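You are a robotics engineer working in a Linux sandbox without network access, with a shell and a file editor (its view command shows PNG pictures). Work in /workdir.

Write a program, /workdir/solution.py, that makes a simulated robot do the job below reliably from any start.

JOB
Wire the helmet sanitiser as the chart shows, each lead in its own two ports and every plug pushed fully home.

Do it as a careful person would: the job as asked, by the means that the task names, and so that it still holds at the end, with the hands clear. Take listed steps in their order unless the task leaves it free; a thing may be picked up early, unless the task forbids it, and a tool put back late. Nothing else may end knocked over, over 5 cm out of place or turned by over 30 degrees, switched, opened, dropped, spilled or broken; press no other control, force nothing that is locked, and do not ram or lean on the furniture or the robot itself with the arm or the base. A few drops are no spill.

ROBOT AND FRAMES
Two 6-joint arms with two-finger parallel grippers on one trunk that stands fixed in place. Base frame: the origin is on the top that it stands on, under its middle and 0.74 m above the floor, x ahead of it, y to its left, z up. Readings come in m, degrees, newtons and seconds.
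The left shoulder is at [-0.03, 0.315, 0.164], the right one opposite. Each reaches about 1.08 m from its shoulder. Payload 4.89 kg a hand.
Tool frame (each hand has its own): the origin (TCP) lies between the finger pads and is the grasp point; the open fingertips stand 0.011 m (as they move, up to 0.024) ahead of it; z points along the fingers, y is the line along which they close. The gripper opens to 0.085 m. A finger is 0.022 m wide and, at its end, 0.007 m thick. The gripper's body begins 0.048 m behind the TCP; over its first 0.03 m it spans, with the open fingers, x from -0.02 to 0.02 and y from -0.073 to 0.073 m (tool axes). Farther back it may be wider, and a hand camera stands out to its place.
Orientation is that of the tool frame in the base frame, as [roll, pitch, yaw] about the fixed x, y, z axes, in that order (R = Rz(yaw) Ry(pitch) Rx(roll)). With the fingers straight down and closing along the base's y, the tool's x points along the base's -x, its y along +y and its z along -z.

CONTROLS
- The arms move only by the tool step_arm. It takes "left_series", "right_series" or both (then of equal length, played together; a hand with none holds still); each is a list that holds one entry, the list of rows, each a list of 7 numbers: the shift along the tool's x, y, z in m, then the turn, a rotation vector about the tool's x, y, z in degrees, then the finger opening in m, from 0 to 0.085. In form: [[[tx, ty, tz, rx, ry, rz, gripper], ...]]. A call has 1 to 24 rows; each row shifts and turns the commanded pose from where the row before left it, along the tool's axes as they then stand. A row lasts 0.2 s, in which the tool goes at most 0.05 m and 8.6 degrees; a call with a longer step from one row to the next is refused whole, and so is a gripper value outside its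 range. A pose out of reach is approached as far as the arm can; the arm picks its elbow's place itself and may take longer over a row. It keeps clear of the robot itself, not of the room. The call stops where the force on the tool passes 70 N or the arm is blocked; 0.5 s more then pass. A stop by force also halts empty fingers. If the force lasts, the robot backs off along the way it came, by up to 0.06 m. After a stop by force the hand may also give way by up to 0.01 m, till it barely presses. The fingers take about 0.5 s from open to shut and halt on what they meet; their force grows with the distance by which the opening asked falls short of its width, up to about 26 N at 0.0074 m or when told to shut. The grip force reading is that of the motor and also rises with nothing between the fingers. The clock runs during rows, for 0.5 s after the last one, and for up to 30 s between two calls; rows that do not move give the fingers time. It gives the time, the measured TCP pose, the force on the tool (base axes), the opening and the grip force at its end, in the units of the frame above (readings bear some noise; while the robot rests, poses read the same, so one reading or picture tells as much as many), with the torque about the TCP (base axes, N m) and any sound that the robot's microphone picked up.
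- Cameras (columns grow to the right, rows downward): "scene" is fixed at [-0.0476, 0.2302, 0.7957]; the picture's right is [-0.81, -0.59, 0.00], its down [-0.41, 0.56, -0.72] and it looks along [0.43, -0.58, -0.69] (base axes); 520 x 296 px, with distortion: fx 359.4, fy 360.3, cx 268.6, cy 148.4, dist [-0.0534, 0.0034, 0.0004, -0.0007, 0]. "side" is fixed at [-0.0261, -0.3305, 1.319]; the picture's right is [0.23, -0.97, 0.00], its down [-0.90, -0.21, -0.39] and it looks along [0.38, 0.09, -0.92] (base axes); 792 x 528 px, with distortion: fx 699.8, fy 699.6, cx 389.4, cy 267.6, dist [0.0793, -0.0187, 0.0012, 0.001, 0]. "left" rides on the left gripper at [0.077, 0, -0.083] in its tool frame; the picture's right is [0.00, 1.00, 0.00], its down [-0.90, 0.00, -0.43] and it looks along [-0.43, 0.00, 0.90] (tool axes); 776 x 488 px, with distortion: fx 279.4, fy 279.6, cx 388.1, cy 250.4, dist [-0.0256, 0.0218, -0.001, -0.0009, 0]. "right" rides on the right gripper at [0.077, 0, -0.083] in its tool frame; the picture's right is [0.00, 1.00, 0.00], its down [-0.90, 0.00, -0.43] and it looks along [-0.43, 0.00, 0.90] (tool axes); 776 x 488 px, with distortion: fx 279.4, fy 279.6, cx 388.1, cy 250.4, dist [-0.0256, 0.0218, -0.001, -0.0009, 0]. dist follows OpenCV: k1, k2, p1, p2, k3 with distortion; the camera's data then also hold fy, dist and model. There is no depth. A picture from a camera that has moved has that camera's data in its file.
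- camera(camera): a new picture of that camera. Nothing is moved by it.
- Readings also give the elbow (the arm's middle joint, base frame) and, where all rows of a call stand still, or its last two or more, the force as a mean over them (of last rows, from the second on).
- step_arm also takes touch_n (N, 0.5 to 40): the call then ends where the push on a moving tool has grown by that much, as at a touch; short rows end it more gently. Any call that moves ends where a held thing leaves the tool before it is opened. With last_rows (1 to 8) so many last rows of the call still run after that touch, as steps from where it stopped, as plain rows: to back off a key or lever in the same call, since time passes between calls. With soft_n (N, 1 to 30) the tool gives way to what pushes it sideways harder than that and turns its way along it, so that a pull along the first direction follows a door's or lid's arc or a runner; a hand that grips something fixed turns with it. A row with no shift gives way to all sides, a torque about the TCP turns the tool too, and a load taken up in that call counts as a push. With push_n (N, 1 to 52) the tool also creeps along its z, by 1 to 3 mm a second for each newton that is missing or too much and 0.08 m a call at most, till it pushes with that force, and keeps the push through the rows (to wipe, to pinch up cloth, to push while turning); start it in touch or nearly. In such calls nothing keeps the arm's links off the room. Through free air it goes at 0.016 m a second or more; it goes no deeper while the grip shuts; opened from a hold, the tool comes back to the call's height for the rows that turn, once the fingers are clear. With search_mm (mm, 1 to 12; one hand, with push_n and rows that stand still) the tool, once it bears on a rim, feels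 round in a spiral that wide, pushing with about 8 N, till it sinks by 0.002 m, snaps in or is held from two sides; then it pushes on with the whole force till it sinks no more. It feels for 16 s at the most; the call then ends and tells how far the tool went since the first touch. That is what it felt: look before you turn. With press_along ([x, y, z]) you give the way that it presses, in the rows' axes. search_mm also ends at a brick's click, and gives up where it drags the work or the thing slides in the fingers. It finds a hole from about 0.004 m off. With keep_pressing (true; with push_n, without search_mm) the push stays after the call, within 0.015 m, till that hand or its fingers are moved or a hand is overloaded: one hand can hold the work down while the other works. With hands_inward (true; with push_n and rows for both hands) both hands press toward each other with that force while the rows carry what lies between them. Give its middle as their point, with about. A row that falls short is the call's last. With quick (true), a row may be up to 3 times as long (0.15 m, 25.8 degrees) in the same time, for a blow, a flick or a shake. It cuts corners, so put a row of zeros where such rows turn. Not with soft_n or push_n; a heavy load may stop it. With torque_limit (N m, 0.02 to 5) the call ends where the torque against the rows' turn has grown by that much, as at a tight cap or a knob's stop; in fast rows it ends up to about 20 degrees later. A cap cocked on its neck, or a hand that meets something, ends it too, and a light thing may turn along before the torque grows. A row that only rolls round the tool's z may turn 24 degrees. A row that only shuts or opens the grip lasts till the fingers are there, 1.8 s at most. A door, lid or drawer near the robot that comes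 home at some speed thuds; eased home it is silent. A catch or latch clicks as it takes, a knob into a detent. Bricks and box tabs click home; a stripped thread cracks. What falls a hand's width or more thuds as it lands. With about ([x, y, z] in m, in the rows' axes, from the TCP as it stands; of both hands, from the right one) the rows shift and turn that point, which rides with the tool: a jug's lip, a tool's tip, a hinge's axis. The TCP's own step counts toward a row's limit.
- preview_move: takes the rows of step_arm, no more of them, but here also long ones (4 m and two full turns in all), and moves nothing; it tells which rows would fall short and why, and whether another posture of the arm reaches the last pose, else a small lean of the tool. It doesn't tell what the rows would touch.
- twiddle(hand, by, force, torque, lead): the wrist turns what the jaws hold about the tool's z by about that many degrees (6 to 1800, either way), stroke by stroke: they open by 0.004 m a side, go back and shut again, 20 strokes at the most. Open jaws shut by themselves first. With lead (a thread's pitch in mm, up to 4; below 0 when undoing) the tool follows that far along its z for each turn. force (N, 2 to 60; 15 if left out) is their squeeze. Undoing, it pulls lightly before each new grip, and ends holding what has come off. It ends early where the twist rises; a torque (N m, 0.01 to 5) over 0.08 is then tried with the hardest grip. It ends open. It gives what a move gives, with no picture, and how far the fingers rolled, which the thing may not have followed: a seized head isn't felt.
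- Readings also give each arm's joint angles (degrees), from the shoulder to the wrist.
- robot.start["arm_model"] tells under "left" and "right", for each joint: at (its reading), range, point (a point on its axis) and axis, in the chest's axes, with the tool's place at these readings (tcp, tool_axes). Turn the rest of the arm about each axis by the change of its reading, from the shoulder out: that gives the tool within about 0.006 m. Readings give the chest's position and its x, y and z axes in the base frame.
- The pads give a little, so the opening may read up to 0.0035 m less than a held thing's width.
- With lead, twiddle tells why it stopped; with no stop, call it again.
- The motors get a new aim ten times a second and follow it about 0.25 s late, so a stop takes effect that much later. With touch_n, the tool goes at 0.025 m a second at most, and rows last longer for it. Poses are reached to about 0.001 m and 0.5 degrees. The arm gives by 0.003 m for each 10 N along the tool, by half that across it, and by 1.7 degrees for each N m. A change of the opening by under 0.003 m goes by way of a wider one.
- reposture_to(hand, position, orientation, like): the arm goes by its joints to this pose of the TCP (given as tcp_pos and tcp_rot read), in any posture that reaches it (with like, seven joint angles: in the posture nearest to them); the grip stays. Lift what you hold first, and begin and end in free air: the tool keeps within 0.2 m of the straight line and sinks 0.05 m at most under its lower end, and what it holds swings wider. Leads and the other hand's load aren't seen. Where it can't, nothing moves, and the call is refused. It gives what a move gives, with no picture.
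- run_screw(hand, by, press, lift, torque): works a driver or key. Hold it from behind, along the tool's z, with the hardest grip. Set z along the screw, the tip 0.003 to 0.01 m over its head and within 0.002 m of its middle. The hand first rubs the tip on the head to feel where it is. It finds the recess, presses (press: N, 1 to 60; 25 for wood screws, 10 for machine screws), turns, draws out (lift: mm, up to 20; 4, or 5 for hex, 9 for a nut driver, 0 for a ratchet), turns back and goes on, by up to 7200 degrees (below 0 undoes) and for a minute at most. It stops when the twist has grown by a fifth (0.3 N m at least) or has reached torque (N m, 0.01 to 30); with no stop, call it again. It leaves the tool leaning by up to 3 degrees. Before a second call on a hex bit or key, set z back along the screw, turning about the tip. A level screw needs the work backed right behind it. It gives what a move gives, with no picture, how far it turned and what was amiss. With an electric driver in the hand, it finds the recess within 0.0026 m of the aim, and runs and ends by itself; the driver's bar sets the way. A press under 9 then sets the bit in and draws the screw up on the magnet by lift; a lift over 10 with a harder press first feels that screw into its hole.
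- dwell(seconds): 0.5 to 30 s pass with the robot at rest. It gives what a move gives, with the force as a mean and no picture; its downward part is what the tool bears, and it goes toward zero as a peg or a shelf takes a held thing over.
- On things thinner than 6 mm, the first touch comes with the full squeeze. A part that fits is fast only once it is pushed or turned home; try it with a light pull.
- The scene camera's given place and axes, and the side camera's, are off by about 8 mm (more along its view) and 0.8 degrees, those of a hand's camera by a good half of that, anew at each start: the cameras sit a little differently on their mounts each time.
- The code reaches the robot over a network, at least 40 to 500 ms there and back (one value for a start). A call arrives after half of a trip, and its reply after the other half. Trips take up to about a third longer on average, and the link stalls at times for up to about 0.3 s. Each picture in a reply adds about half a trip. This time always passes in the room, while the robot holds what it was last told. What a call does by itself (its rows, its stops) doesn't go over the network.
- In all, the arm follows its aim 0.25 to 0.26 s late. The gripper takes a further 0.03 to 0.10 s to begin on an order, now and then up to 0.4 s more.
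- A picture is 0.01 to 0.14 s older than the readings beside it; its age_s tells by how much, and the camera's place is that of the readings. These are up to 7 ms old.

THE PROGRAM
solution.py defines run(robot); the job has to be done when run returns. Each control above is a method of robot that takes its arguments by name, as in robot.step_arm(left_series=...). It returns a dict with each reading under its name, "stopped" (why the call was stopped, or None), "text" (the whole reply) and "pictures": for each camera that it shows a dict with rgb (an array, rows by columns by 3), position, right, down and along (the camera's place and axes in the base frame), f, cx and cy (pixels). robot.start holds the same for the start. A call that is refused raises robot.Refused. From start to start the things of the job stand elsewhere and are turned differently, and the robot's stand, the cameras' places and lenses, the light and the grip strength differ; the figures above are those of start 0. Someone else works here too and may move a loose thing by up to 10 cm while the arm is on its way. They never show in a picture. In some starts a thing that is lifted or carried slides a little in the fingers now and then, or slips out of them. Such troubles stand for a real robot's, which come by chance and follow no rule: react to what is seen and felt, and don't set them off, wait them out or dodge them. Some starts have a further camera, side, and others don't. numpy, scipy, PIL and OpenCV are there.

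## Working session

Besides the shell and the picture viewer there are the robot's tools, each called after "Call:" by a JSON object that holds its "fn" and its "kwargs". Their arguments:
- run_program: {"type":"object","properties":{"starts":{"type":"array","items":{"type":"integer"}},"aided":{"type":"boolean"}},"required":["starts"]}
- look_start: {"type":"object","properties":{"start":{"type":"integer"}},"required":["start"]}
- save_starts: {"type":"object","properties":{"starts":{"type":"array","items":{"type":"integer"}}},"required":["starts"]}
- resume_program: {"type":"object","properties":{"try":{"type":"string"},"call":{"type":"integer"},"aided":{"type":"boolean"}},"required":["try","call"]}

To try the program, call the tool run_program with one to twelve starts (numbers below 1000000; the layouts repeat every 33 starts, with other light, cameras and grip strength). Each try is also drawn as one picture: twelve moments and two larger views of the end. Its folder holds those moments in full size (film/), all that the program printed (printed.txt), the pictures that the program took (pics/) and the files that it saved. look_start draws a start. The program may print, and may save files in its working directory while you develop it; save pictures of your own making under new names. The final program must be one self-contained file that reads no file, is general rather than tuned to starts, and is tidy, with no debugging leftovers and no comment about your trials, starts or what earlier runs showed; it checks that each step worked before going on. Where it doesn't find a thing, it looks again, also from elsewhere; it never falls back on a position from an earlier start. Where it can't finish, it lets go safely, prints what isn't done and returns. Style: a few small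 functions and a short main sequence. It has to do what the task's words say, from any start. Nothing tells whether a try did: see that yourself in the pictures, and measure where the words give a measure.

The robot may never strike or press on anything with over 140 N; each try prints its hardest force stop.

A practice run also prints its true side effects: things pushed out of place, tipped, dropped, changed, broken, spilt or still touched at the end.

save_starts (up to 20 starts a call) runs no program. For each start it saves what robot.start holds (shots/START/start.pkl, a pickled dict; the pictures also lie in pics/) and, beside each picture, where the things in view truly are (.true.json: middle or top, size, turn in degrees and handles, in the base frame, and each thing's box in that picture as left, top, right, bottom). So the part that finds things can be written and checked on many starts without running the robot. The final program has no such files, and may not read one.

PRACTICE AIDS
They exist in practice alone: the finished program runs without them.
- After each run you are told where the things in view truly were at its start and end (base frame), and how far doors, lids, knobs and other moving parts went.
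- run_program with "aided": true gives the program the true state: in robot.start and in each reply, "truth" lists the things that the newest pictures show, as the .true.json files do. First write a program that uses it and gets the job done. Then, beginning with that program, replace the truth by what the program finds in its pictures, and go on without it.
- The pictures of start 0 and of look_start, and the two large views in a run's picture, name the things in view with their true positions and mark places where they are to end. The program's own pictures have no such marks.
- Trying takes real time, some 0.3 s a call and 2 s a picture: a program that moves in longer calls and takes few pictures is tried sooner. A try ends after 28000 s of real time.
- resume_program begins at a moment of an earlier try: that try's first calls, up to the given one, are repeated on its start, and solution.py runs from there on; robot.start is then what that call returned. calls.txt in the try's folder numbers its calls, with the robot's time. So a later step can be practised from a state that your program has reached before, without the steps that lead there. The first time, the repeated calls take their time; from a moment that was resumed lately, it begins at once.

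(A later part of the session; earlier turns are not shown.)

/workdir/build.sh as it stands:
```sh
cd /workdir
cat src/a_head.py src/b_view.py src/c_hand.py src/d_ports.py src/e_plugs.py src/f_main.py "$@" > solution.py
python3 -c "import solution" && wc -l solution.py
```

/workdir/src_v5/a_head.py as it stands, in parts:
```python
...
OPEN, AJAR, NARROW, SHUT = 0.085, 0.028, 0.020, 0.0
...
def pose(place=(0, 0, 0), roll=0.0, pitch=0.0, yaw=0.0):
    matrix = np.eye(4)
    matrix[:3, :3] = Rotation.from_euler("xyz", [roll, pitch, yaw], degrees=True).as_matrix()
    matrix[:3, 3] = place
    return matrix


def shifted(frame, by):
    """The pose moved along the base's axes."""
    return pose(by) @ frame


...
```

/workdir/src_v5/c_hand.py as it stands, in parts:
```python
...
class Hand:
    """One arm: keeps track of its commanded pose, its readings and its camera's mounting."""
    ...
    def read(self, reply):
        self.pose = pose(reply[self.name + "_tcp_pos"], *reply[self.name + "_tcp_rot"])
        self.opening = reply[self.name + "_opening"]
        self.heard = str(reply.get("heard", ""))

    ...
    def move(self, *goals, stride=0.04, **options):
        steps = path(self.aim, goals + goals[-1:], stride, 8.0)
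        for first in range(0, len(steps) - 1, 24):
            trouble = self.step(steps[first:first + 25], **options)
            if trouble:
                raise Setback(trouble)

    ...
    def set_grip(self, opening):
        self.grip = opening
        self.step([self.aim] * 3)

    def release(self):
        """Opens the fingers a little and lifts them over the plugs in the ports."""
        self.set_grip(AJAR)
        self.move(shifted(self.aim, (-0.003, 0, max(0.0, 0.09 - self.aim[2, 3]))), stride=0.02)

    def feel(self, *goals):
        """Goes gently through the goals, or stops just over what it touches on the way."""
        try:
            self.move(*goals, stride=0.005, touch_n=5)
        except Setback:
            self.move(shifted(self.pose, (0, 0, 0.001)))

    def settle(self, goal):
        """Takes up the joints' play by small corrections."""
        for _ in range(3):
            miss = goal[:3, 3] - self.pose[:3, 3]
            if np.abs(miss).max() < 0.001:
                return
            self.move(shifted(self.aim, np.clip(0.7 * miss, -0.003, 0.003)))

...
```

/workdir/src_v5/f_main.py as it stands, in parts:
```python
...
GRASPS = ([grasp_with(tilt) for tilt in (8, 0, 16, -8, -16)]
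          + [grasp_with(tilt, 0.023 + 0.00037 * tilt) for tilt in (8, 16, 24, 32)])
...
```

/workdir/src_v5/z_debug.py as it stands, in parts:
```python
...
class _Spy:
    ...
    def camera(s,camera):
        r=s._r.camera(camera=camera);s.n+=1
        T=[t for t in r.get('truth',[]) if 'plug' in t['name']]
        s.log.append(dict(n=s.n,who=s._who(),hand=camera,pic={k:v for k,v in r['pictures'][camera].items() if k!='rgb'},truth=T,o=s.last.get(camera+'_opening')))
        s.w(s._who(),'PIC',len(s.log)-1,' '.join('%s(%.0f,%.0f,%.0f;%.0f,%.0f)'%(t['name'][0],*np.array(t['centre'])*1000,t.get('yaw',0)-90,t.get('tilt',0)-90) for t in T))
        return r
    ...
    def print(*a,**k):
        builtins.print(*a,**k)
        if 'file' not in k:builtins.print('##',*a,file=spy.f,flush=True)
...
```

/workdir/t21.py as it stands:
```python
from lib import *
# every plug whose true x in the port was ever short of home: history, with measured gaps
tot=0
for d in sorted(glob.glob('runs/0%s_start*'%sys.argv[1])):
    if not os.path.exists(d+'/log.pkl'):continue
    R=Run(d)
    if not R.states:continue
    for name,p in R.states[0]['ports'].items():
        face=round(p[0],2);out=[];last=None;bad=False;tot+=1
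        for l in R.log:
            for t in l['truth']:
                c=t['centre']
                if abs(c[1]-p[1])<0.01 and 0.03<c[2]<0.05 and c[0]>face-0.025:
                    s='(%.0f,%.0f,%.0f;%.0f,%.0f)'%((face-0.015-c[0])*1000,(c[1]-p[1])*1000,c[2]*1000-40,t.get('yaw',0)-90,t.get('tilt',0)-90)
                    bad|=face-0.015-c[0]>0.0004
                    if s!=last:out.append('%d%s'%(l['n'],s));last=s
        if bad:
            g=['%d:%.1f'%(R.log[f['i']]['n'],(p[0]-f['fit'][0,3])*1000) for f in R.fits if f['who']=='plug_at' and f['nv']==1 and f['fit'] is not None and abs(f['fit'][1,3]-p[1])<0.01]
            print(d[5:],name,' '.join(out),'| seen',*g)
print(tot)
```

```bash
cd /workdir && sh build.sh && cmp solution.py final_b.py && python3 rep.py 028 && python3 t21.py 28 && for s in 179806 396003 429015; do grep ACT runs/028_start$s/trace.txt | sed -E 's/,7.0\|0.0,0.0//g; s/\|0.0,0.0,0.0//; s/ +# ACT//' | tr '\n' ';'; echo; done
```

```text
897 solution.py
start179806 [F 2 a1 U 3 O 1] grip 37 gap -1.5..1.4 err L18 R6 P0/4 none [18, 18, 18, 18, 18, 18, 24, 24, 24, 24, 24, 30, 30, 30, 30, 30, 34, 34, 34, 34, 34, 40, 40, 40, 40, 40, 46, 46, 46, 46, 52, 52, 52, 52, 52, 58, 58, 58, 58] extra 0 touch 9 slide 1.0 presses 6 7
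start396003 [2 U F' a1' 3' O' 1'] grip 22 gap -1.8..1.6 err L18 R7 P0/7 none [19, 19, 19, 19, 19, 19, 25, 25, 25, 25, 25, 25, 31, 31, 31, 31, 31, 31, 37, 37, 37, 37, 37, 41, 41, 41, 41, 41, 51, 51, 51, 51, 57, 57, 57, 57, 57, 63, 63, 63, 63] extra 0 touch 10 slide 2.0 presses 6 9
start429015 [2 U F' a1' 3' O' 1'] grip 38 gap -1.4..0.5 err L18 R3 P0/4 none [20, 20, 20, 20, 20, 20, 26, 26, 26, 26, 26, 26, 32, 32, 32, 32, 32, 32, 38, 38, 38, 38, 38, 42, 42, 42, 42, 42, 48, 48, 48, 48, 54, 54, 54, 54, 60, 60, 60, 60] extra 0 touch 7 slide 0.9 presses 6 6
028_start396003 3 178(1,0,-1;-1,4) 189(1,0,-1;0,3) 200(1,0,-1;-1,3) 216(1,0,-1;0,3) 278(0,0,-1;0,2) | seen 178:1.6 189:1.3 200:0.8 267:1.2 278:0.2
18
63 connect FAN left (315.7,-372.3,-1.5) (389.7,-364.5,40.6) G0;88 connect 2 left (345.0,-19.3,-10.6) (389.8,-44.6,40.8) G0;112 set_aside 1 left (306.1,90.3,3.0) (361.7,83.5,0.0) G0;130 connect UV LAMP left (299.0,-208.2,-4.6) (390.3,-224.6,40.0) G0;154 connect 3 left (307.7,-282.3,-6.2) (389.9,-99.0,40.8) G0;178 connect OZONE left (372.8,43.2,-18.4) (389.7,135.3,40.1) G0;204 connect 1 left (362.9,83.0,2.1) (389.7,9.8,41.0) G0;
66 connect 2 left (397.1,-168.6,5.5) (439.7,-144.7,39.7) G0;91 connect UV LAMP left (417.6,-370.0,-17.1) (439.8,-324.4,40.0) G0;118 connect FAN right (403.8,-469.8,3.6) (440.0,-464.4,39.8) G0;142 set_aside 1 right (369.8,-11.2,6.1) (394.4,-32.4,0.0) G0;160 connect 3 right (360.2,-406.3,-4.1) (439.9,-200.1,39.9) G1;207 connect OZONE right (388.7,-79.1,-29.0) (439.8,35.4,40.1) G0;231 connect 1 right (392.9,-32.4,-0.3) (439.4,-89.3,39.5) G0;
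69 connect 2 left (386.8,-200.5,16.9) (439.7,-194.9,39.8) G0;93 connect UV LAMP left (424.1,-403.6,-7.4) (439.4,-374.9,40.1) G0;120 connect FAN right (384.4,-529.3,2.2) (439.4,-514.8,40.0) G0;145 set_aside 1 right (359.8,-68.8,4.7) (394.4,-82.8,0.0) G0;163 connect 3 right (412.0,-453.2,-0.4) (439.7,-249.6,39.8) G0;187 connect OZONE right (385.6,-127.3,-27.1) (439.5,-14.8,39.8) G0;211 connect 1 right (393.4,-83.6,0.4) (439.7,-140.1,39.7) G0;
```

```bash
cd /workdir && cat > src/y_exp.py <<'EOF'

def run(robot):
    np.set_printoptions(precision=1,suppress=True)
    H=Hand.__new__(Hand);H.robot=robot;H.name='left' if robot.start['left_tcp_pos'][1]<0.2 else 'right';H.grip=AJAR
    H.read(robot.start);H.aim=H.pose
    def plugs():return [t for t in robot.camera(camera=H.name)['truth'] if 'plug' in t['name']]
    def tr():
        t=min(plugs(),key=lambda t:abs(t['centre'][1]-H.pose[1,3]))
        return t['centre'],t.get('tilt'),t.get('yaw')
    if H.opening<0.02:
        H.grip=SHUT;H.move(shifted(H.aim,(0.003,0.001,0)));H.move(shifted(H.aim,(0.007,0,0)),stride=0.001);o=[]
        for i in range(26):
            H.move(shifted(H.aim,(0.0004,0,0)));o.append('%.1f%s'%(H.pose[0,3]*1000,H.heard))
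        print(*o,tr());H.release();return
    t=min(plugs(),key=lambda t:t['centre'][0])
    g=pose((t['centre'][0]+0.015,t['centre'][1],0.04))@GRASPS[0]
    H.move(shifted(g,(0,0,0.06)));H.feel(g);H.settle(g);print('before',tr())
    H.set_grip(SHUT);a=H.pose[:3,3]*1000;print('gripped',tr())
    with suppress(Setback):H.move(shifted(H.aim,(0.018,0,0)),stride=0.001,touch_n=20)
    print('moved',H.pose[:3,3]*1000-a);H.release();print('after',tr())
EOF
sh build.sh src/y_exp.py
```

```text
917 solution.py
```

Call:
{"fn": "resume_program", "kwargs": {"try": "019_start139", "call": 273, "aided": true}}

```text
start 139: the program ran to its end; ended at 452 s after 31 calls; force stops 0; side effects: none; picture: runs/029_start139/film.png
truly, at the start (base frame, m): red lead middle [0.208, -0.131, 0.003]; red plug middle [0.347, 0.091, 0.007], turned 86.0 degrees; red plug middle [0.319, -0.368, 0.007], turned 86.0 degrees; yellow lead middle [0.229, -0.14, 0.003]; yellow plug middle [0.32, 0.028, 0.007], turned 92.0 degrees; yellow plug middle [0.332, -0.301, 0.007], turned 92.0 degrees; blue lead middle [0.238, -0.155, 0.003]; blue plug middle [0.317, -0.062, 0.007], turned 85.0 degrees; blue plug middle [0.3, -0.261, 0.007], turned 85.0 degrees; wiring chart middle [0.601, -0.16, 0.303], turned -90.0 degrees; polisher leaflet middle [0.591, 0.3, 0.303], turned -90.0 degrees
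truly, at the end (base frame, m): red lead middle [0.233, -0.214, 0.013]; red plug middle [0.375, -0.04, 0.04], turned 89.0 degrees; red plug middle [0.375, -0.415, 0.04], turned 90.0 degrees; yellow lead middle [0.258, -0.039, 0.017]; yellow plug middle [0.375, 0.085, 0.04], turned 90.0 degrees; yellow plug middle [0.375, -0.15, 0.04], turned 90.0 degrees; blue lead middle [0.3, -0.185, 0.028]; blue plug middle [0.375, -0.095, 0.04], turned 90.0 degrees; blue plug middle [0.375, -0.275, 0.04], turned 90.0 degrees; worn pad middle [0.305, 0.202, 0.021], turned -90.0 degrees; pad board middle [0.305, 0.202, 0.004], turned -90.0 degrees; new pad middle [0.33, 0.35, 0.081], turned -90.0 degrees; clamp flange middle [0.33, 0.35, 0.097], turned -90.0 degrees; spindle thumb nut middle [0.33, 0.35, 0.109], turned -90.0 degrees; spindle polisher middle [0.33, 0.35, 0.058], turned -90.0 degrees; polisher leaflet middle [0.591, 0.3, 0.303], turned -90.0 degrees
360.9 361.3 361.6 361.6 362.1 362.1 362.8 363.0 363.0 364.7 364.9 364.9 365.7snap 365.8 365.8 365.8 366.9 366.9 366.9 367.0 367.0 367.0 367.0 367.1 367.1 367.1 ([0.375, 0.085, 0.04], 90, 90.0)
```

Call:
{"fn": "resume_program", "kwargs": {"try": "027_start179806", "call": 248, "aided": true}}

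```text
start 179806: the program ran to its end; ended at 342 s after 12 calls; force stops 0; side effects: none; picture: runs/030_start179806/film.png
truly, at the start (base frame, m): red lead middle [0.17, -0.144, 0.003]; red plug middle [0.289, 0.089, 0.007], turned 91.0 degrees; red plug middle [0.3, -0.371, 0.007], turned 91.0 degrees; yellow lead middle [0.232, -0.1, 0.004]; yellow plug middle [0.355, 0.045, 0.007], turned 80.0 degrees; yellow plug middle [0.292, -0.28, 0.007], turned 81.0 degrees; blue lead middle [0.236, -0.097, 0.004]; blue plug middle [0.329, -0.017, 0.007], turned 78.0 degrees; blue plug middle [0.285, -0.207, 0.007], turned 79.0 degrees; wiring chart middle [0.591, -0.12, 0.303], turned -90.0 degrees; polisher leaflet middle [0.591, 0.35, 0.303], turned -90.0 degrees
truly, at the end (base frame, m): red lead middle [0.236, -0.159, 0.011]; red plug middle [0.375, 0.01, 0.04], turned 89.0 degrees; red plug middle [0.375, -0.365, 0.04], turned 90.0 degrees; yellow lead middle [0.295, -0.031, 0.026]; yellow plug middle [0.375, 0.135, 0.04], turned 90.0 degrees; yellow plug middle [0.375, -0.1, 0.04], turned 90.0 degrees; blue lead middle [0.301, -0.129, 0.023]; blue plug middle [0.375, -0.045, 0.039], turned 90.0 degrees; blue plug middle [0.375, -0.225, 0.04], turned 90.0 degrees; wiring chart middle [0.591, -0.12, 0.303], turned -90.0 degrees; worn pad middle [0.305, 0.252, 0.021], turned -90.0 degrees; pad board middle [0.305, 0.252, 0.004], turned -90.0 degrees; clamp flange middle [0.33, 0.4, 0.097], turned -90.0 degrees; new pad middle [0.33, 0.4, 0.081], turned -90.0 degrees; spindle thumb nut middle [0.33, 0.4, 0.109], turned -90.0 degrees; spindle polisher middle [0.33, 0.4, 0.058], turned -90.0 degrees
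before ([0.374, -0.045, 0.039], 92, 90.0)
gripped ([0.374, -0.045, 0.039], 93, 90.0)
moved [0.2 0.3 0.2]
after ([0.375, -0.045, 0.039], 92, 90.0)
```

Call:
{"fn": "resume_program", "kwargs": {"try": "027_start396003", "call": 253, "aided": true}}

```text
start 396003: the program ran to its end; ended at 320 s after 11 calls; force stops 0; side effects: none; picture: runs/031_start396003/film.png
truly, at the start (base frame, m): red lead middle [0.248, -0.25, 0.003]; red plug middle [0.357, -0.012, 0.007], turned 94.0 degrees; red plug middle [0.388, -0.471, 0.007], turned 94.0 degrees; yellow lead middle [0.263, -0.231, 0.003]; yellow plug middle [0.376, -0.076, 0.007], turned 85.0 degrees; yellow plug middle [0.344, -0.405, 0.007], turned 85.0 degrees; blue lead middle [0.322, -0.275, 0.003]; blue plug middle [0.384, -0.17, 0.007], turned 95.0 degrees; blue plug middle [0.401, -0.369, 0.007], turned 95.0 degrees; wiring chart middle [0.652, -0.215, 0.303], turned -90.0 degrees; polisher leaflet middle [0.641, 0.25, 0.303], turned -90.0 degrees; worn pad middle [0.355, 0.152, 0.021], turned -90.0 degrees; pad board middle [0.355, 0.152, 0.004], turned -90.0 degrees; spindle thumb nut middle [0.38, 0.3, 0.109], turned -90.0 degrees; clamp flange middle [0.38, 0.3, 0.097], turned -90.0 degrees
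truly, at the end (base frame, m): red lead middle [0.282, -0.259, 0.012]; red plug middle [0.425, -0.09, 0.04], turned 89.0 degrees; red plug middle [0.425, -0.465, 0.04], turned 90.0 degrees; yellow lead middle [0.31, -0.089, 0.018]; yellow plug middle [0.424, 0.035, 0.039], turned 90.0 degrees; yellow plug middle [0.425, -0.2, 0.04], turned 90.0 degrees; blue lead middle [0.35, -0.235, 0.028]; blue plug middle [0.425, -0.145, 0.04], turned 90.0 degrees; blue plug middle [0.425, -0.325, 0.04], turned 90.0 degrees; worn pad middle [0.355, 0.152, 0.021], turned -90.0 degrees; pad board middle [0.355, 0.152, 0.004], turned -90.0 degrees; spindle thumb nut middle [0.38, 0.3, 0.109], turned -90.0 degrees; clamp flange middle [0.38, 0.3, 0.097], turned -90.0 degrees; new pad middle [0.38, 0.3, 0.081], turned -90.0 degrees; spindle polisher middle [0.38, 0.3, 0.058], turned -90.0 degrees; polisher leaflet middle [0.641, 0.25, 0.303], turned -90.0 degrees
before ([0.424, 0.035, 0.039], 93, 90.0)
gripped ([0.424, 0.035, 0.039], 93, 90.0)
moved [0.3 0.1 0.2]
after ([0.424, 0.035, 0.039], 93, 90.0)
```

Call:
{"fn": "resume_program", "kwargs": {"try": "027_start429015", "call": 256, "aided": true}}

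```text
start 429015: the program ran to its end; ended at 359 s after 10 calls; force stops 0; side effects: none; picture: runs/032_start429015/film.png
truly, at the start (base frame, m): red lead middle [0.232, -0.306, 0.003]; red plug middle [0.345, -0.07, 0.007], turned 93.0 degrees; red plug middle [0.369, -0.529, 0.007], turned 93.0 degrees; yellow lead middle [0.284, -0.296, 0.003]; yellow plug middle [0.371, -0.125, 0.007], turned 95.0 degrees; yellow plug middle [0.397, -0.454, 0.007], turned 90.0 degrees; blue lead middle [0.322, -0.321, 0.003]; blue plug middle [0.372, -0.204, 0.007], turned 106.0 degrees; blue plug middle [0.407, -0.404, 0.007], turned 105.0 degrees; wiring chart middle [0.648, -0.277, 0.303], turned -91.0 degrees; worn pad middle [0.355, 0.102, 0.021], turned -90.0 degrees; polisher leaflet middle [0.641, 0.2, 0.303], turned -90.0 degrees; pad board middle [0.355, 0.102, 0.004], turned -90.0 degrees; spindle thumb nut middle [0.38, 0.25, 0.109], turned -90.0 degrees; clamp flange middle [0.38, 0.25, 0.097], turned -90.0 degrees; new pad middle [0.38, 0.25, 0.081], turned -90.0 degrees
truly, at the end (base frame, m): red lead middle [0.282, -0.312, 0.012]; red plug middle [0.425, -0.14, 0.04], turned 90.0 degrees; red plug middle [0.425, -0.515, 0.04], turned 91.0 degrees; yellow lead middle [0.311, -0.14, 0.018]; yellow plug middle [0.425, -0.015, 0.04], turned 90.0 degrees; yellow plug middle [0.425, -0.25, 0.04], turned 91.0 degrees; blue lead middle [0.35, -0.285, 0.028]; blue plug middle [0.425, -0.195, 0.041], turned 90.0 degrees; blue plug middle [0.425, -0.375, 0.04], turned 90.0 degrees; worn pad middle [0.355, 0.102, 0.021], turned -90.0 degrees; pad board middle [0.355, 0.102, 0.004], turned -90.0 degrees; spindle thumb nut middle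 [0.38, 0.25, 0.109], turned -90.0 degrees; clamp flange middle [0.38, 0.25, 0.097], turned -90.0 degrees; new pad middle [0.38, 0.25, 0.081], turned -90.0 degrees; spindle polisher middle [0.38, 0.25, 0.058], turned -90.0 degrees; polisher leaflet middle [0.641, 0.2, 0.303], turned -90.0 degrees
before ([0.424, -0.015, 0.039], 92, 90.0)
gripped ([0.424, -0.015, 0.039], 92, 90.0)
moved [0.4 0.2 0.3]
after ([0.425, -0.015, 0.04], 91, 90.0)
```

```bash
cd /workdir && sh build.sh && cmp solution.py final_b.py && echo restored
```

```text
897 solution.py
restored
```

Call:
{"fn": "run_program", "kwargs": {"starts": [561017,594019,627013,660012,693002,726027,759024]}}

```text
start 561017: the program ran to its end; ended at 320 s after 246 calls; force stops 0; side effects: none; picture: runs/033_start561017/film.png
truly, at the start (base frame, m): red lead middle [0.157, -0.079, 0.003]; red plug middle [0.322, 0.124, 0.007], turned 79.0 degrees; red plug middle [0.237, -0.328, 0.007], turned 79.0 degrees; yellow lead middle [0.236, -0.116, 0.003]; yellow plug middle [0.302, 0.063, 0.007], turned 100.0 degrees; yellow plug middle [0.361, -0.261, 0.007], turned 100.0 degrees; blue lead middle [0.246, -0.089, 0.003]; blue plug middle [0.295, 0.023, 0.007], turned 101.0 degrees; blue plug middle [0.335, -0.173, 0.007], turned 101.0 degrees; wiring chart middle [0.602, -0.129, 0.303], turned -90.0 degrees; polisher leaflet middle [0.591, 0.35, 0.303], turned -90.0 degrees
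truly, at the end (base frame, m): red lead middle [0.233, -0.164, 0.013]; red plug middle [0.375, 0.01, 0.04], turned 90.0 degrees; red plug middle [0.375, -0.365, 0.04], turned 90.0 degrees; yellow lead middle [0.258, 0.012, 0.017]; yellow plug middle [0.375, 0.135, 0.04], turned 89.0 degrees; yellow plug middle [0.375, -0.1, 0.04], turned 90.0 degrees; blue lead middle [0.299, -0.134, 0.028]; blue plug middle [0.375, -0.045, 0.04], turned 90.0 degrees; blue plug middle [0.375, -0.225, 0.04], turned 90.0 degrees; wiring chart middle [0.602, -0.129, 0.303], turned -90.0 degrees

start 594019: the program ran to its end; ended at 313 s after 245 calls; force stops 0; side effects: none; picture: runs/033_start594019/film.png
truly, at the start (base frame, m): red lead middle [0.221, -0.103, 0.003]; red plug middle [0.402, 0.085, 0.007], turned 75.0 degrees; red plug middle [0.28, -0.358, 0.007], turned 75.0 degrees; yellow lead middle [0.297, -0.131, 0.003]; yellow plug middle [0.4, 0.03, 0.007], turned 89.0 degrees; yellow plug middle [0.389, -0.3, 0.007], turned 88.0 degrees; blue lead middle [0.263, -0.122, 0.004]; blue plug middle [0.367, -0.055, 0.007], turned 69.0 degrees; blue plug middle [0.291, -0.24, 0.007], turned 71.0 degrees; wiring chart middle [0.64, -0.163, 0.303], turned -91.0 degrees; worn pad middle [0.355, 0.202, 0.021], turned -90.0 degrees; polisher leaflet middle [0.641, 0.3, 0.303], turned -90.0 degrees; pad board middle [0.355, 0.202, 0.004], turned -90.0 degrees; spindle thumb nut middle [0.38, 0.35, 0.109], turned -90.0 degrees
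truly, at the end (base frame, m): red lead middle [0.283, -0.219, 0.013]; red plug middle [0.425, -0.04, 0.04], turned 90.0 degrees; red plug middle [0.425, -0.415, 0.04], turned 90.0 degrees; yellow lead middle [0.307, -0.038, 0.017]; yellow plug middle [0.425, 0.085, 0.04], turned 90.0 degrees; yellow plug middle [0.425, -0.15, 0.04], turned 90.0 degrees; blue lead middle [0.35, -0.185, 0.028]; blue plug middle [0.425, -0.095, 0.04], turned 90.0 degrees; blue plug middle [0.425, -0.275, 0.04], turned 90.0 degrees; wiring chart middle [0.64, -0.163, 0.303], turned -91.0 degrees; worn pad middle [0.355, 0.202, 0.021], turned -90.0 degrees; pad board middle [0.355, 0.202, 0.004], turned -90.0 degrees

start 627013: the program ran to its end; ended at 382 s after 232 calls; force stops 0; side effects: none; picture: runs/033_start627013/film.png
truly, at the start (base frame, m): red lead middle [0.236, -0.239, 0.003]; red plug middle [0.363, -0.01, 0.007], turned 89.0 degrees; red plug middle [0.358, -0.47, 0.007], turned 89.0 degrees; yellow lead middle [0.305, -0.205, 0.003]; yellow plug middle [0.409, -0.043, 0.007], turned 88.0 degrees; yellow plug middle [0.397, -0.373, 0.007], turned 88.0 degrees; blue lead middle [0.321, -0.205, 0.003]; blue plug middle [0.371, -0.093, 0.007], turned 101.0 degrees; blue plug middle [0.411, -0.289, 0.007], turned 101.0 degrees; wiring chart middle [0.639, -0.232, 0.303], turned -90.0 degrees; polisher leaflet middle [0.641, 0.25, 0.303], turned -90.0 degrees; worn pad middle [0.355, 0.152, 0.021], turned -90.0 degrees; pad board middle [0.355, 0.152, 0.004], turned -90.0 degrees; spindle thumb nut middle [0.38, 0.3, 0.109], turned -90.0 degrees; clamp flange middle [0.38, 0.3, 0.097], turned -90.0 degrees
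truly, at the end (base frame, m): red lead middle [0.283, -0.262, 0.013]; red plug middle [0.425, -0.09, 0.04], turned 89.0 degrees; red plug middle [0.425, -0.465, 0.04], turned 90.0 degrees; yellow lead middle [0.308, -0.087, 0.017]; yellow plug middle [0.425, 0.036, 0.04], turned 89.0 degrees; yellow plug middle [0.425, -0.2, 0.04], turned 90.0 degrees; blue lead middle [0.35, -0.235, 0.028]; blue plug middle [0.425, -0.145, 0.04], turned 90.0 degrees; blue plug middle [0.425, -0.325, 0.04], turned 90.0 degrees; spindle thumb nut middle [0.38, 0.3, 0.109], turned -90.0 degrees; clamp flange middle [0.38, 0.3, 0.097], turned -90.0 degrees; new pad middle [0.38, 0.3, 0.081], turned -90.0 degrees; spindle polisher middle [0.38, 0.3, 0.058], turned -90.0 degrees; polisher leaflet middle [0.641, 0.25, 0.303], turned -90.0 degrees; worn pad middle [0.355, 0.152, 0.021], turned -90.0 degrees; wiring chart middle [0.639, -0.232, 0.303], turned -90.0 degrees

start 660012: the program ran to its end; ended at 288 s after 247 calls; force stops 0; side effects: none; picture: runs/033_start660012/film.png
truly, at the start (base frame, m): red lead middle [0.184, -0.079, 0.003]; red plug middle [0.334, 0.136, 0.007], turned 84.0 degrees; red plug middle [0.283, -0.322, 0.007], turned 84.0 degrees; yellow lead middle [0.195, -0.091, 0.003]; yellow plug middle [0.325, 0.049, 0.007], turned 78.0 degrees; yellow plug middle [0.255, -0.273, 0.007], turned 78.0 degrees; blue lead middle [0.244, -0.129, 0.003]; blue plug middle [0.293, -0.016, 0.007], turned 102.0 degrees; blue plug middle [0.334, -0.212, 0.007], turned 102.0 degrees; wiring chart middle [0.596, -0.105, 0.303], turned -88.0 degrees; polisher leaflet middle [0.591, 0.35, 0.303], turned -90.0 degrees
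truly, at the end (base frame, m): red lead middle [0.229, -0.169, 0.013]; red plug middle [0.375, 0.01, 0.04], turned 90.0 degrees; red plug middle [0.375, -0.365, 0.04], turned 90.0 degrees; yellow lead middle [0.257, 0.013, 0.017]; yellow plug middle [0.375, 0.135, 0.04], turned 89.0 degrees; yellow plug middle [0.375, -0.1, 0.04], turned 90.0 degrees; blue lead middle [0.299, -0.134, 0.028]; blue plug middle [0.375, -0.045, 0.04], turned 89.0 degrees; blue plug middle [0.375, -0.224, 0.04], turned 89.0 degrees; wiring chart middle [0.596, -0.105, 0.303], turned -88.0 degrees

start 693002: the program ran to its end; ended at 313 s after 246 calls; force stops 0; side effects: none; picture: runs/033_start693002/film.png
truly, at the start (base frame, m): red lead middle [0.212, -0.104, 0.003]; red plug middle [0.316, 0.136, 0.007], turned 101.0 degrees; red plug middle [0.365, -0.321, 0.007], turned 96.0 degrees; yellow lead middle [0.209, -0.097, 0.003]; yellow plug middle [0.335, 0.048, 0.007], turned 80.0 degrees; yellow plug middle [0.278, -0.276, 0.007], turned 77.0 degrees; blue lead middle [0.218, -0.121, 0.003]; blue plug middle [0.28, -0.017, 0.007], turned 91.0 degrees; blue plug middle [0.294, -0.218, 0.007], turned 94.0 degrees; wiring chart middle [0.591, -0.12, 0.303], turned -90.0 degrees; polisher leaflet middle [0.591, 0.35, 0.303], turned -90.0 degrees
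truly, at the end (base frame, m): red lead middle [0.234, -0.166, 0.012]; red plug middle [0.375, 0.01, 0.04], turned 90.0 degrees; red plug middle [0.375, -0.365, 0.04], turned 90.0 degrees; yellow lead middle [0.257, 0.017, 0.019]; yellow plug middle [0.375, 0.135, 0.04], turned 90.0 degrees; yellow plug middle [0.375, -0.1, 0.04], turned 91.0 degrees; blue lead middle [0.299, -0.135, 0.029]; blue plug middle [0.375, -0.045, 0.04], turned 90.0 degrees; blue plug middle [0.375, -0.225, 0.04], turned 90.0 degrees; wiring chart middle [0.591, -0.12, 0.303], turned -90.0 degrees

start 726027: the program ran to its end; ended at 290 s after 245 calls; force stops 0; side effects: none; picture: runs/033_start726027/film.png
truly, at the start (base frame, m): red lead middle [0.223, -0.109, 0.003]; red plug middle [0.356, 0.117, 0.007], turned 88.0 degrees; red plug middle [0.341, -0.343, 0.007], turned 88.0 degrees; yellow lead middle [0.242, -0.133, 0.003]; yellow plug middle [0.326, 0.039, 0.007], turned 94.0 degrees; yellow plug middle [0.352, -0.29, 0.007], turned 95.0 degrees; blue lead middle [0.312, -0.127, 0.003]; blue plug middle [0.389, -0.032, 0.007], turned 86.0 degrees; blue plug middle [0.376, -0.232, 0.007], turned 86.0 degrees; wiring chart middle [0.641, -0.12, 0.303], turned -90.0 degrees; polisher leaflet middle [0.641, 0.35, 0.303], turned -90.0 degrees; worn pad middle [0.355, 0.252, 0.021], turned -90.0 degrees; pad board middle [0.355, 0.252, 0.004], turned -90.0 degrees
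truly, at the end (base frame, m): red lead middle [0.288, -0.154, 0.011]; red plug middle [0.425, 0.01, 0.04], turned 89.0 degrees; red plug middle [0.425, -0.365, 0.04], turned 89.0 degrees; yellow lead middle [0.311, 0.01, 0.018]; yellow plug middle [0.425, 0.135, 0.04], turned 89.0 degrees; yellow plug middle [0.425, -0.1, 0.04], turned 90.0 degrees; blue lead middle [0.35, -0.135, 0.028]; blue plug middle [0.425, -0.045, 0.04], turned 90.0 degrees; blue plug middle [0.425, -0.225, 0.04], turned 90.0 degrees; wiring chart middle [0.641, -0.12, 0.303], turned -90.0 degrees

start 759024: the program ran to its end; ended at 262 s after 227 calls; force stops 0; side effects: none; picture: runs/033_start759024/film.png
truly, at the start (base frame, m): red lead middle [0.207, -0.143, 0.003]; red plug middle [0.342, 0.082, 0.007], turned 88.0 degrees; red plug middle [0.323, -0.378, 0.007], turned 88.0 degrees; yellow lead middle [0.232, -0.144, 0.003]; yellow plug middle [0.34, 0.016, 0.007], turned 86.0 degrees; yellow plug middle [0.317, -0.307, 0.007], turned 92.0 degrees; blue lead middle [0.222, -0.145, 0.005]; blue plug middle [0.263, -0.027, 0.007], turned 108.0 degrees; blue plug middle [0.316, -0.218, 0.007], turned 110.0 degrees; wiring chart middle [0.596, -0.111, 0.303], turned -90.0 degrees; polisher leaflet middle [0.591, 0.35, 0.303], turned -90.0 degrees
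truly, at the end (base frame, m): red lead middle [0.236, -0.157, 0.012]; red plug middle [0.375, 0.01, 0.04], turned 91.0 degrees; red plug middle [0.375, -0.365, 0.04], turned 91.0 degrees; yellow lead middle [0.26, 0.011, 0.019]; yellow plug middle [0.375, 0.135, 0.04], turned 90.0 degrees; yellow plug middle [0.375, -0.1, 0.04], turned 91.0 degrees; blue lead middle [0.3, -0.135, 0.028]; blue plug middle [0.375, -0.045, 0.041], turned 90.0 degrees; blue plug middle [0.375, -0.225, 0.04], turned 90.0 degrees; wiring chart middle [0.596, -0.111, 0.303], turned -90.0 degrees
```

Call:
{"fn": "run_program", "kwargs": {"starts": [792018,825009,858021,891008,924006,957029]}}

```text
start 792018: the program ran to its end; ended at 278 s after 226 calls; force stops 0; side effects: none; picture: runs/034_start792018/film.png
truly, at the start (base frame, m): red lead middle [0.19, -0.121, 0.003]; red plug middle [0.337, 0.096, 0.007], turned 85.0 degrees; red plug middle [0.292, -0.362, 0.007], turned 84.0 degrees; yellow lead middle [0.24, -0.018, 0.005]; yellow plug middle [0.343, 0.146, 0.007], turned 92.0 degrees; yellow plug middle [0.335, -0.183, 0.007], turned 90.0 degrees; blue lead middle [0.23, -0.076, 0.003]; blue plug middle [0.338, -0.018, 0.007], turned 64.0 degrees; blue plug middle [0.249, -0.197, 0.007], turned 62.0 degrees; wiring chart middle [0.591, -0.125, 0.303], turned -89.0 degrees; polisher leaflet middle [0.591, 0.35, 0.303], turned -90.0 degrees
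truly, at the end (base frame, m): red lead middle [0.237, -0.157, 0.012]; red plug middle [0.375, 0.01, 0.04], turned 89.0 degrees; red plug middle [0.375, -0.365, 0.04], turned 90.0 degrees; yellow lead middle [0.257, 0.018, 0.019]; yellow plug middle [0.375, 0.135, 0.04], turned 89.0 degrees; yellow plug middle [0.375, -0.1, 0.04], turned 90.0 degrees; blue lead middle [0.3, -0.134, 0.027]; blue plug middle [0.375, -0.045, 0.04], turned 90.0 degrees; blue plug middle [0.375, -0.225, 0.04], turned 90.0 degrees; wiring chart middle [0.591, -0.125, 0.303], turned -89.0 degrees

start 825009: the program ran to its end; ended at 299 s after 246 calls; force stops 0; side effects: none; picture: runs/034_start825009/film.png
truly, at the start (base frame, m): red lead middle [0.216, -0.178, 0.003]; red plug middle [0.375, 0.03, 0.007], turned 81.0 degrees; red plug middle [0.305, -0.424, 0.007], turned 81.0 degrees; yellow lead middle [0.253, -0.193, 0.003]; yellow plug middle [0.34, -0.021, 0.007], turned 94.0 degrees; yellow plug middle [0.358, -0.349, 0.007], turned 93.0 degrees; blue lead middle [0.249, -0.167, 0.004]; blue plug middle [0.31, -0.059, 0.007], turned 99.0 degrees; blue plug middle [0.331, -0.257, 0.007], turned 98.0 degrees; wiring chart middle [0.643, -0.146, 0.303], turned -90.0 degrees; worn pad middle [0.355, 0.202, 0.021], turned -90.0 degrees; polisher leaflet middle [0.641, 0.3, 0.303], turned -90.0 degrees; pad board middle [0.355, 0.202, 0.004], turned -90.0 degrees
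truly, at the end (base frame, m): red lead middle [0.285, -0.21, 0.011]; red plug middle [0.425, -0.04, 0.04], turned 89.0 degrees; red plug middle [0.425, -0.415, 0.04], turned 90.0 degrees; yellow lead middle [0.323, -0.062, 0.02]; yellow plug middle [0.425, 0.085, 0.04], turned 89.0 degrees; yellow plug middle [0.425, -0.15, 0.04], turned 90.0 degrees; blue lead middle [0.349, -0.185, 0.03]; blue plug middle [0.425, -0.095, 0.04], turned 90.0 degrees; blue plug middle [0.425, -0.275, 0.04], turned 90.0 degrees; wiring chart middle [0.643, -0.146, 0.303], turned -90.0 degrees; worn pad middle [0.355, 0.202, 0.021], turned -90.0 degrees; pad board middle [0.355, 0.202, 0.004], turned -90.0 degrees

start 858021: the program ran to its end; ended at 318 s after 231 calls; force stops 0; side effects: none; picture: runs/034_start858021/film.png
truly, at the start (base frame, m): red lead middle [0.149, -0.146, 0.003]; red plug middle [0.204, 0.11, 0.007], turned 106.0 degrees; red plug middle [0.334, -0.331, 0.007], turned 106.0 degrees; yellow lead middle [0.22, -0.12, 0.003]; yellow plug middle [0.29, 0.049, 0.007], turned 94.0 degrees; yellow plug middle [0.35, -0.273, 0.007], turned 91.0 degrees; blue lead middle [0.245, -0.135, 0.003]; blue plug middle [0.274, -0.019, 0.007], turned 109.0 degrees; blue plug middle [0.35, -0.198, 0.007], turned 113.0 degrees; wiring chart middle [0.594, -0.092, 0.303], turned -91.0 degrees; polisher leaflet middle [0.591, 0.35, 0.303], turned -90.0 degrees; worn pad middle [0.305, 0.252, 0.021], turned -90.0 degrees
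truly, at the end (base frame, m): red lead middle [0.227, -0.169, 0.013]; red plug middle [0.375, 0.01, 0.04], turned 90.0 degrees; red plug middle [0.375, -0.365, 0.04], turned 90.0 degrees; yellow lead middle [0.257, 0.015, 0.017]; yellow plug middle [0.375, 0.135, 0.04], turned 90.0 degrees; yellow plug middle [0.375, -0.1, 0.04], turned 90.0 degrees; blue lead middle [0.299, -0.135, 0.029]; blue plug middle [0.375, -0.045, 0.04], turned 90.0 degrees; blue plug middle [0.375, -0.225, 0.04], turned 90.0 degrees; wiring chart middle [0.594, -0.092, 0.303], turned -91.0 degrees

start 891008: the program ran to its end; ended at 409 s after 250 calls; force stops 1, the hardest at 70 N; side effects: none; picture: runs/034_start891008/film.png
truly, at the start (base frame, m): red lead middle [0.194, -0.09, 0.003]; red plug middle [0.32, 0.14, 0.007], turned 90.0 degrees; red plug middle [0.317, -0.32, 0.007], turned 90.0 degrees; yellow lead middle [0.22, -0.099, 0.003]; yellow plug middle [0.311, 0.07, 0.007], turned 92.0 degrees; yellow plug middle [0.325, -0.26, 0.007], turned 92.0 degrees; blue lead middle [0.241, -0.088, 0.003]; blue plug middle [0.339, -0.015, 0.007], turned 72.0 degrees; blue plug middle [0.278, -0.205, 0.007], turned 72.0 degrees; wiring chart middle [0.59, -0.116, 0.303], turned -91.0 degrees; polisher leaflet middle [0.591, 0.35, 0.303], turned -90.0 degrees
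truly, at the end (base frame, m): red lead middle [0.234, -0.164, 0.013]; red plug middle [0.375, 0.01, 0.04], turned 90.0 degrees; red plug middle [0.375, -0.365, 0.04], turned 90.0 degrees; yellow lead middle [0.257, 0.012, 0.017]; yellow plug middle [0.375, 0.135, 0.04], turned 90.0 degrees; yellow plug middle [0.375, -0.1, 0.04], turned 90.0 degrees; blue lead middle [0.299, -0.135, 0.029]; blue plug middle [0.375, -0.045, 0.04], turned 90.0 degrees; blue plug middle [0.375, -0.225, 0.04], turned 90.0 degrees; wiring chart middle [0.59, -0.116, 0.303], turned -91.0 degrees

start 924006: the program ran to its end; ended at 292 s after 250 calls; force stops 0; side effects: none; picture: runs/034_start924006/film.png
truly, at the start (base frame, m): red lead middle [0.181, -0.117, 0.003]; red plug middle [0.329, 0.099, 0.007], turned 84.0 degrees; red plug middle [0.283, -0.359, 0.007], turned 84.0 degrees; yellow lead middle [0.209, -0.088, 0.003]; yellow plug middle [0.343, 0.05, 0.007], turned 76.0 degrees; yellow plug middle [0.266, -0.271, 0.007], turned 77.0 degrees; blue lead middle [0.259, -0.118, 0.003]; blue plug middle [0.35, -0.036, 0.007], turned 78.0 degrees; blue plug middle [0.307, -0.231, 0.007], turned 78.0 degrees; wiring chart middle [0.591, -0.12, 0.303], turned -90.0 degrees; worn pad middle [0.305, 0.252, 0.021], turned -90.0 degrees; pad board middle [0.305, 0.252, 0.004], turned -90.0 degrees; polisher leaflet middle [0.591, 0.35, 0.303], turned -90.0 degrees
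truly, at the end (base frame, m): red lead middle [0.231, -0.168, 0.012]; red plug middle [0.375, 0.01, 0.04], turned 91.0 degrees; red plug middle [0.375, -0.365, 0.04], turned 91.0 degrees; yellow lead middle [0.258, 0.012, 0.017]; yellow plug middle [0.375, 0.135, 0.04], turned 90.0 degrees; yellow plug middle [0.375, -0.1, 0.04], turned 90.0 degrees; blue lead middle [0.3, -0.135, 0.029]; blue plug middle [0.375, -0.045, 0.04], turned 90.0 degrees; blue plug middle [0.375, -0.225, 0.04], turned 91.0 degrees; wiring chart middle [0.591, -0.12, 0.303], turned -90.0 degrees

start 957029: the program ran to its end; ended at 337 s after 247 calls; force stops 0; side effects: none; picture: runs/034_start957029/film.png
truly, at the start (base frame, m): red lead middle [0.283, -0.154, 0.003]; red plug middle [0.414, 0.074, 0.007], turned 90.0 degrees; red plug middle [0.402, -0.386, 0.007], turned 88.0 degrees; yellow lead middle [0.289, -0.198, 0.003]; yellow plug middle [0.373, -0.027, 0.007], turned 98.0 degrees; yellow plug middle [0.408, -0.352, 0.007], turned 92.0 degrees; blue lead middle [0.315, -0.203, 0.003]; blue plug middle [0.373, -0.088, 0.007], turned 104.0 degrees; blue plug middle [0.394, -0.292, 0.007], turned 102.0 degrees; wiring chart middle [0.642, -0.149, 0.303], turned -91.0 degrees; polisher leaflet middle [0.641, 0.3, 0.303], turned -90.0 degrees; worn pad middle [0.355, 0.202, 0.021], turned -90.0 degrees
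truly, at the end (base frame, m): red lead middle [0.301, -0.185, 0.014]; red plug middle [0.425, -0.04, 0.04], turned 90.0 degrees; red plug middle [0.425, -0.415, 0.04], turned 90.0 degrees; yellow lead middle [0.311, -0.056, 0.018]; yellow plug middle [0.425, 0.085, 0.04], turned 90.0 degrees; yellow plug middle [0.425, -0.15, 0.04], turned 90.0 degrees; blue lead middle [0.35, -0.185, 0.027]; blue plug middle [0.425, -0.095, 0.04], turned 90.0 degrees; blue plug middle [0.425, -0.275, 0.04], turned 90.0 degrees; wiring chart middle [0.642, -0.149, 0.303], turned -91.0 degrees; worn pad middle [0.355, 0.202, 0.021], turned -90.0 degrees; pad board middle [0.355, 0.202, 0.004], turned -90.0 degrees
```

```bash
cd /workdir && cmp solution.py final_b.py && echo same && ls runs/034_start891008 runs/034_start891008/film | head -60 && cat runs/034_start891008/printed.txt && wc -l runs/034_start891008/calls.txt && cut -c1-200 runs/034_start891008/calls.txt | head -40
```

```text
same
runs/034_start891008:
calls.txt
film
film.png
pics
printed.txt
solution.py

runs/034_start891008/film:
00_0s.png
01_24s.png
02_46s.png
03_72s.png
04_95s.png
05_122s.png
06_148s.png
07_184s.png
08_231s.png
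09_288s.png
10_342s.png
11_409s.png
250 runs/034_start891008/calls.txt
1 3.6 s step_arm
2 6.0 s step_arm
3 6.5 s preview_move
4 9.3 s step_arm
5 9.9 s camera
6 10.7 s preview_move
7 12.7 s step_arm
8 13.2 s camera
9 14.1 s preview_move
10 16.5 s step_arm
11 17.0 s camera
12 17.9 s preview_move
13 20.3 s step_arm
14 20.8 s camera
15 21.6 s preview_move
16 24.1 s step_arm
17 24.6 s camera
18 25.6 s preview_move
19 28.0 s step_arm
20 28.6 s camera
21 29.4 s preview_move
22 32.5 s step_arm
23 33.0 s camera
24 33.9 s preview_move
25 35.9 s step_arm
26 36.4 s camera
27 37.2 s preview_move
28 39.2 s step_arm
29 39.7 s camera
30 46.0 s step_arm
31 50.1 s step_arm
32 53.7 s step_arm
33 54.3 s preview_move
34 56.5 s step_arm
35 57.0 s camera
36 57.8 s preview_move
37 60.2 s step_arm
38 60.8 s camera
39 61.6 s preview_move
40 64.0 s step_arm
```

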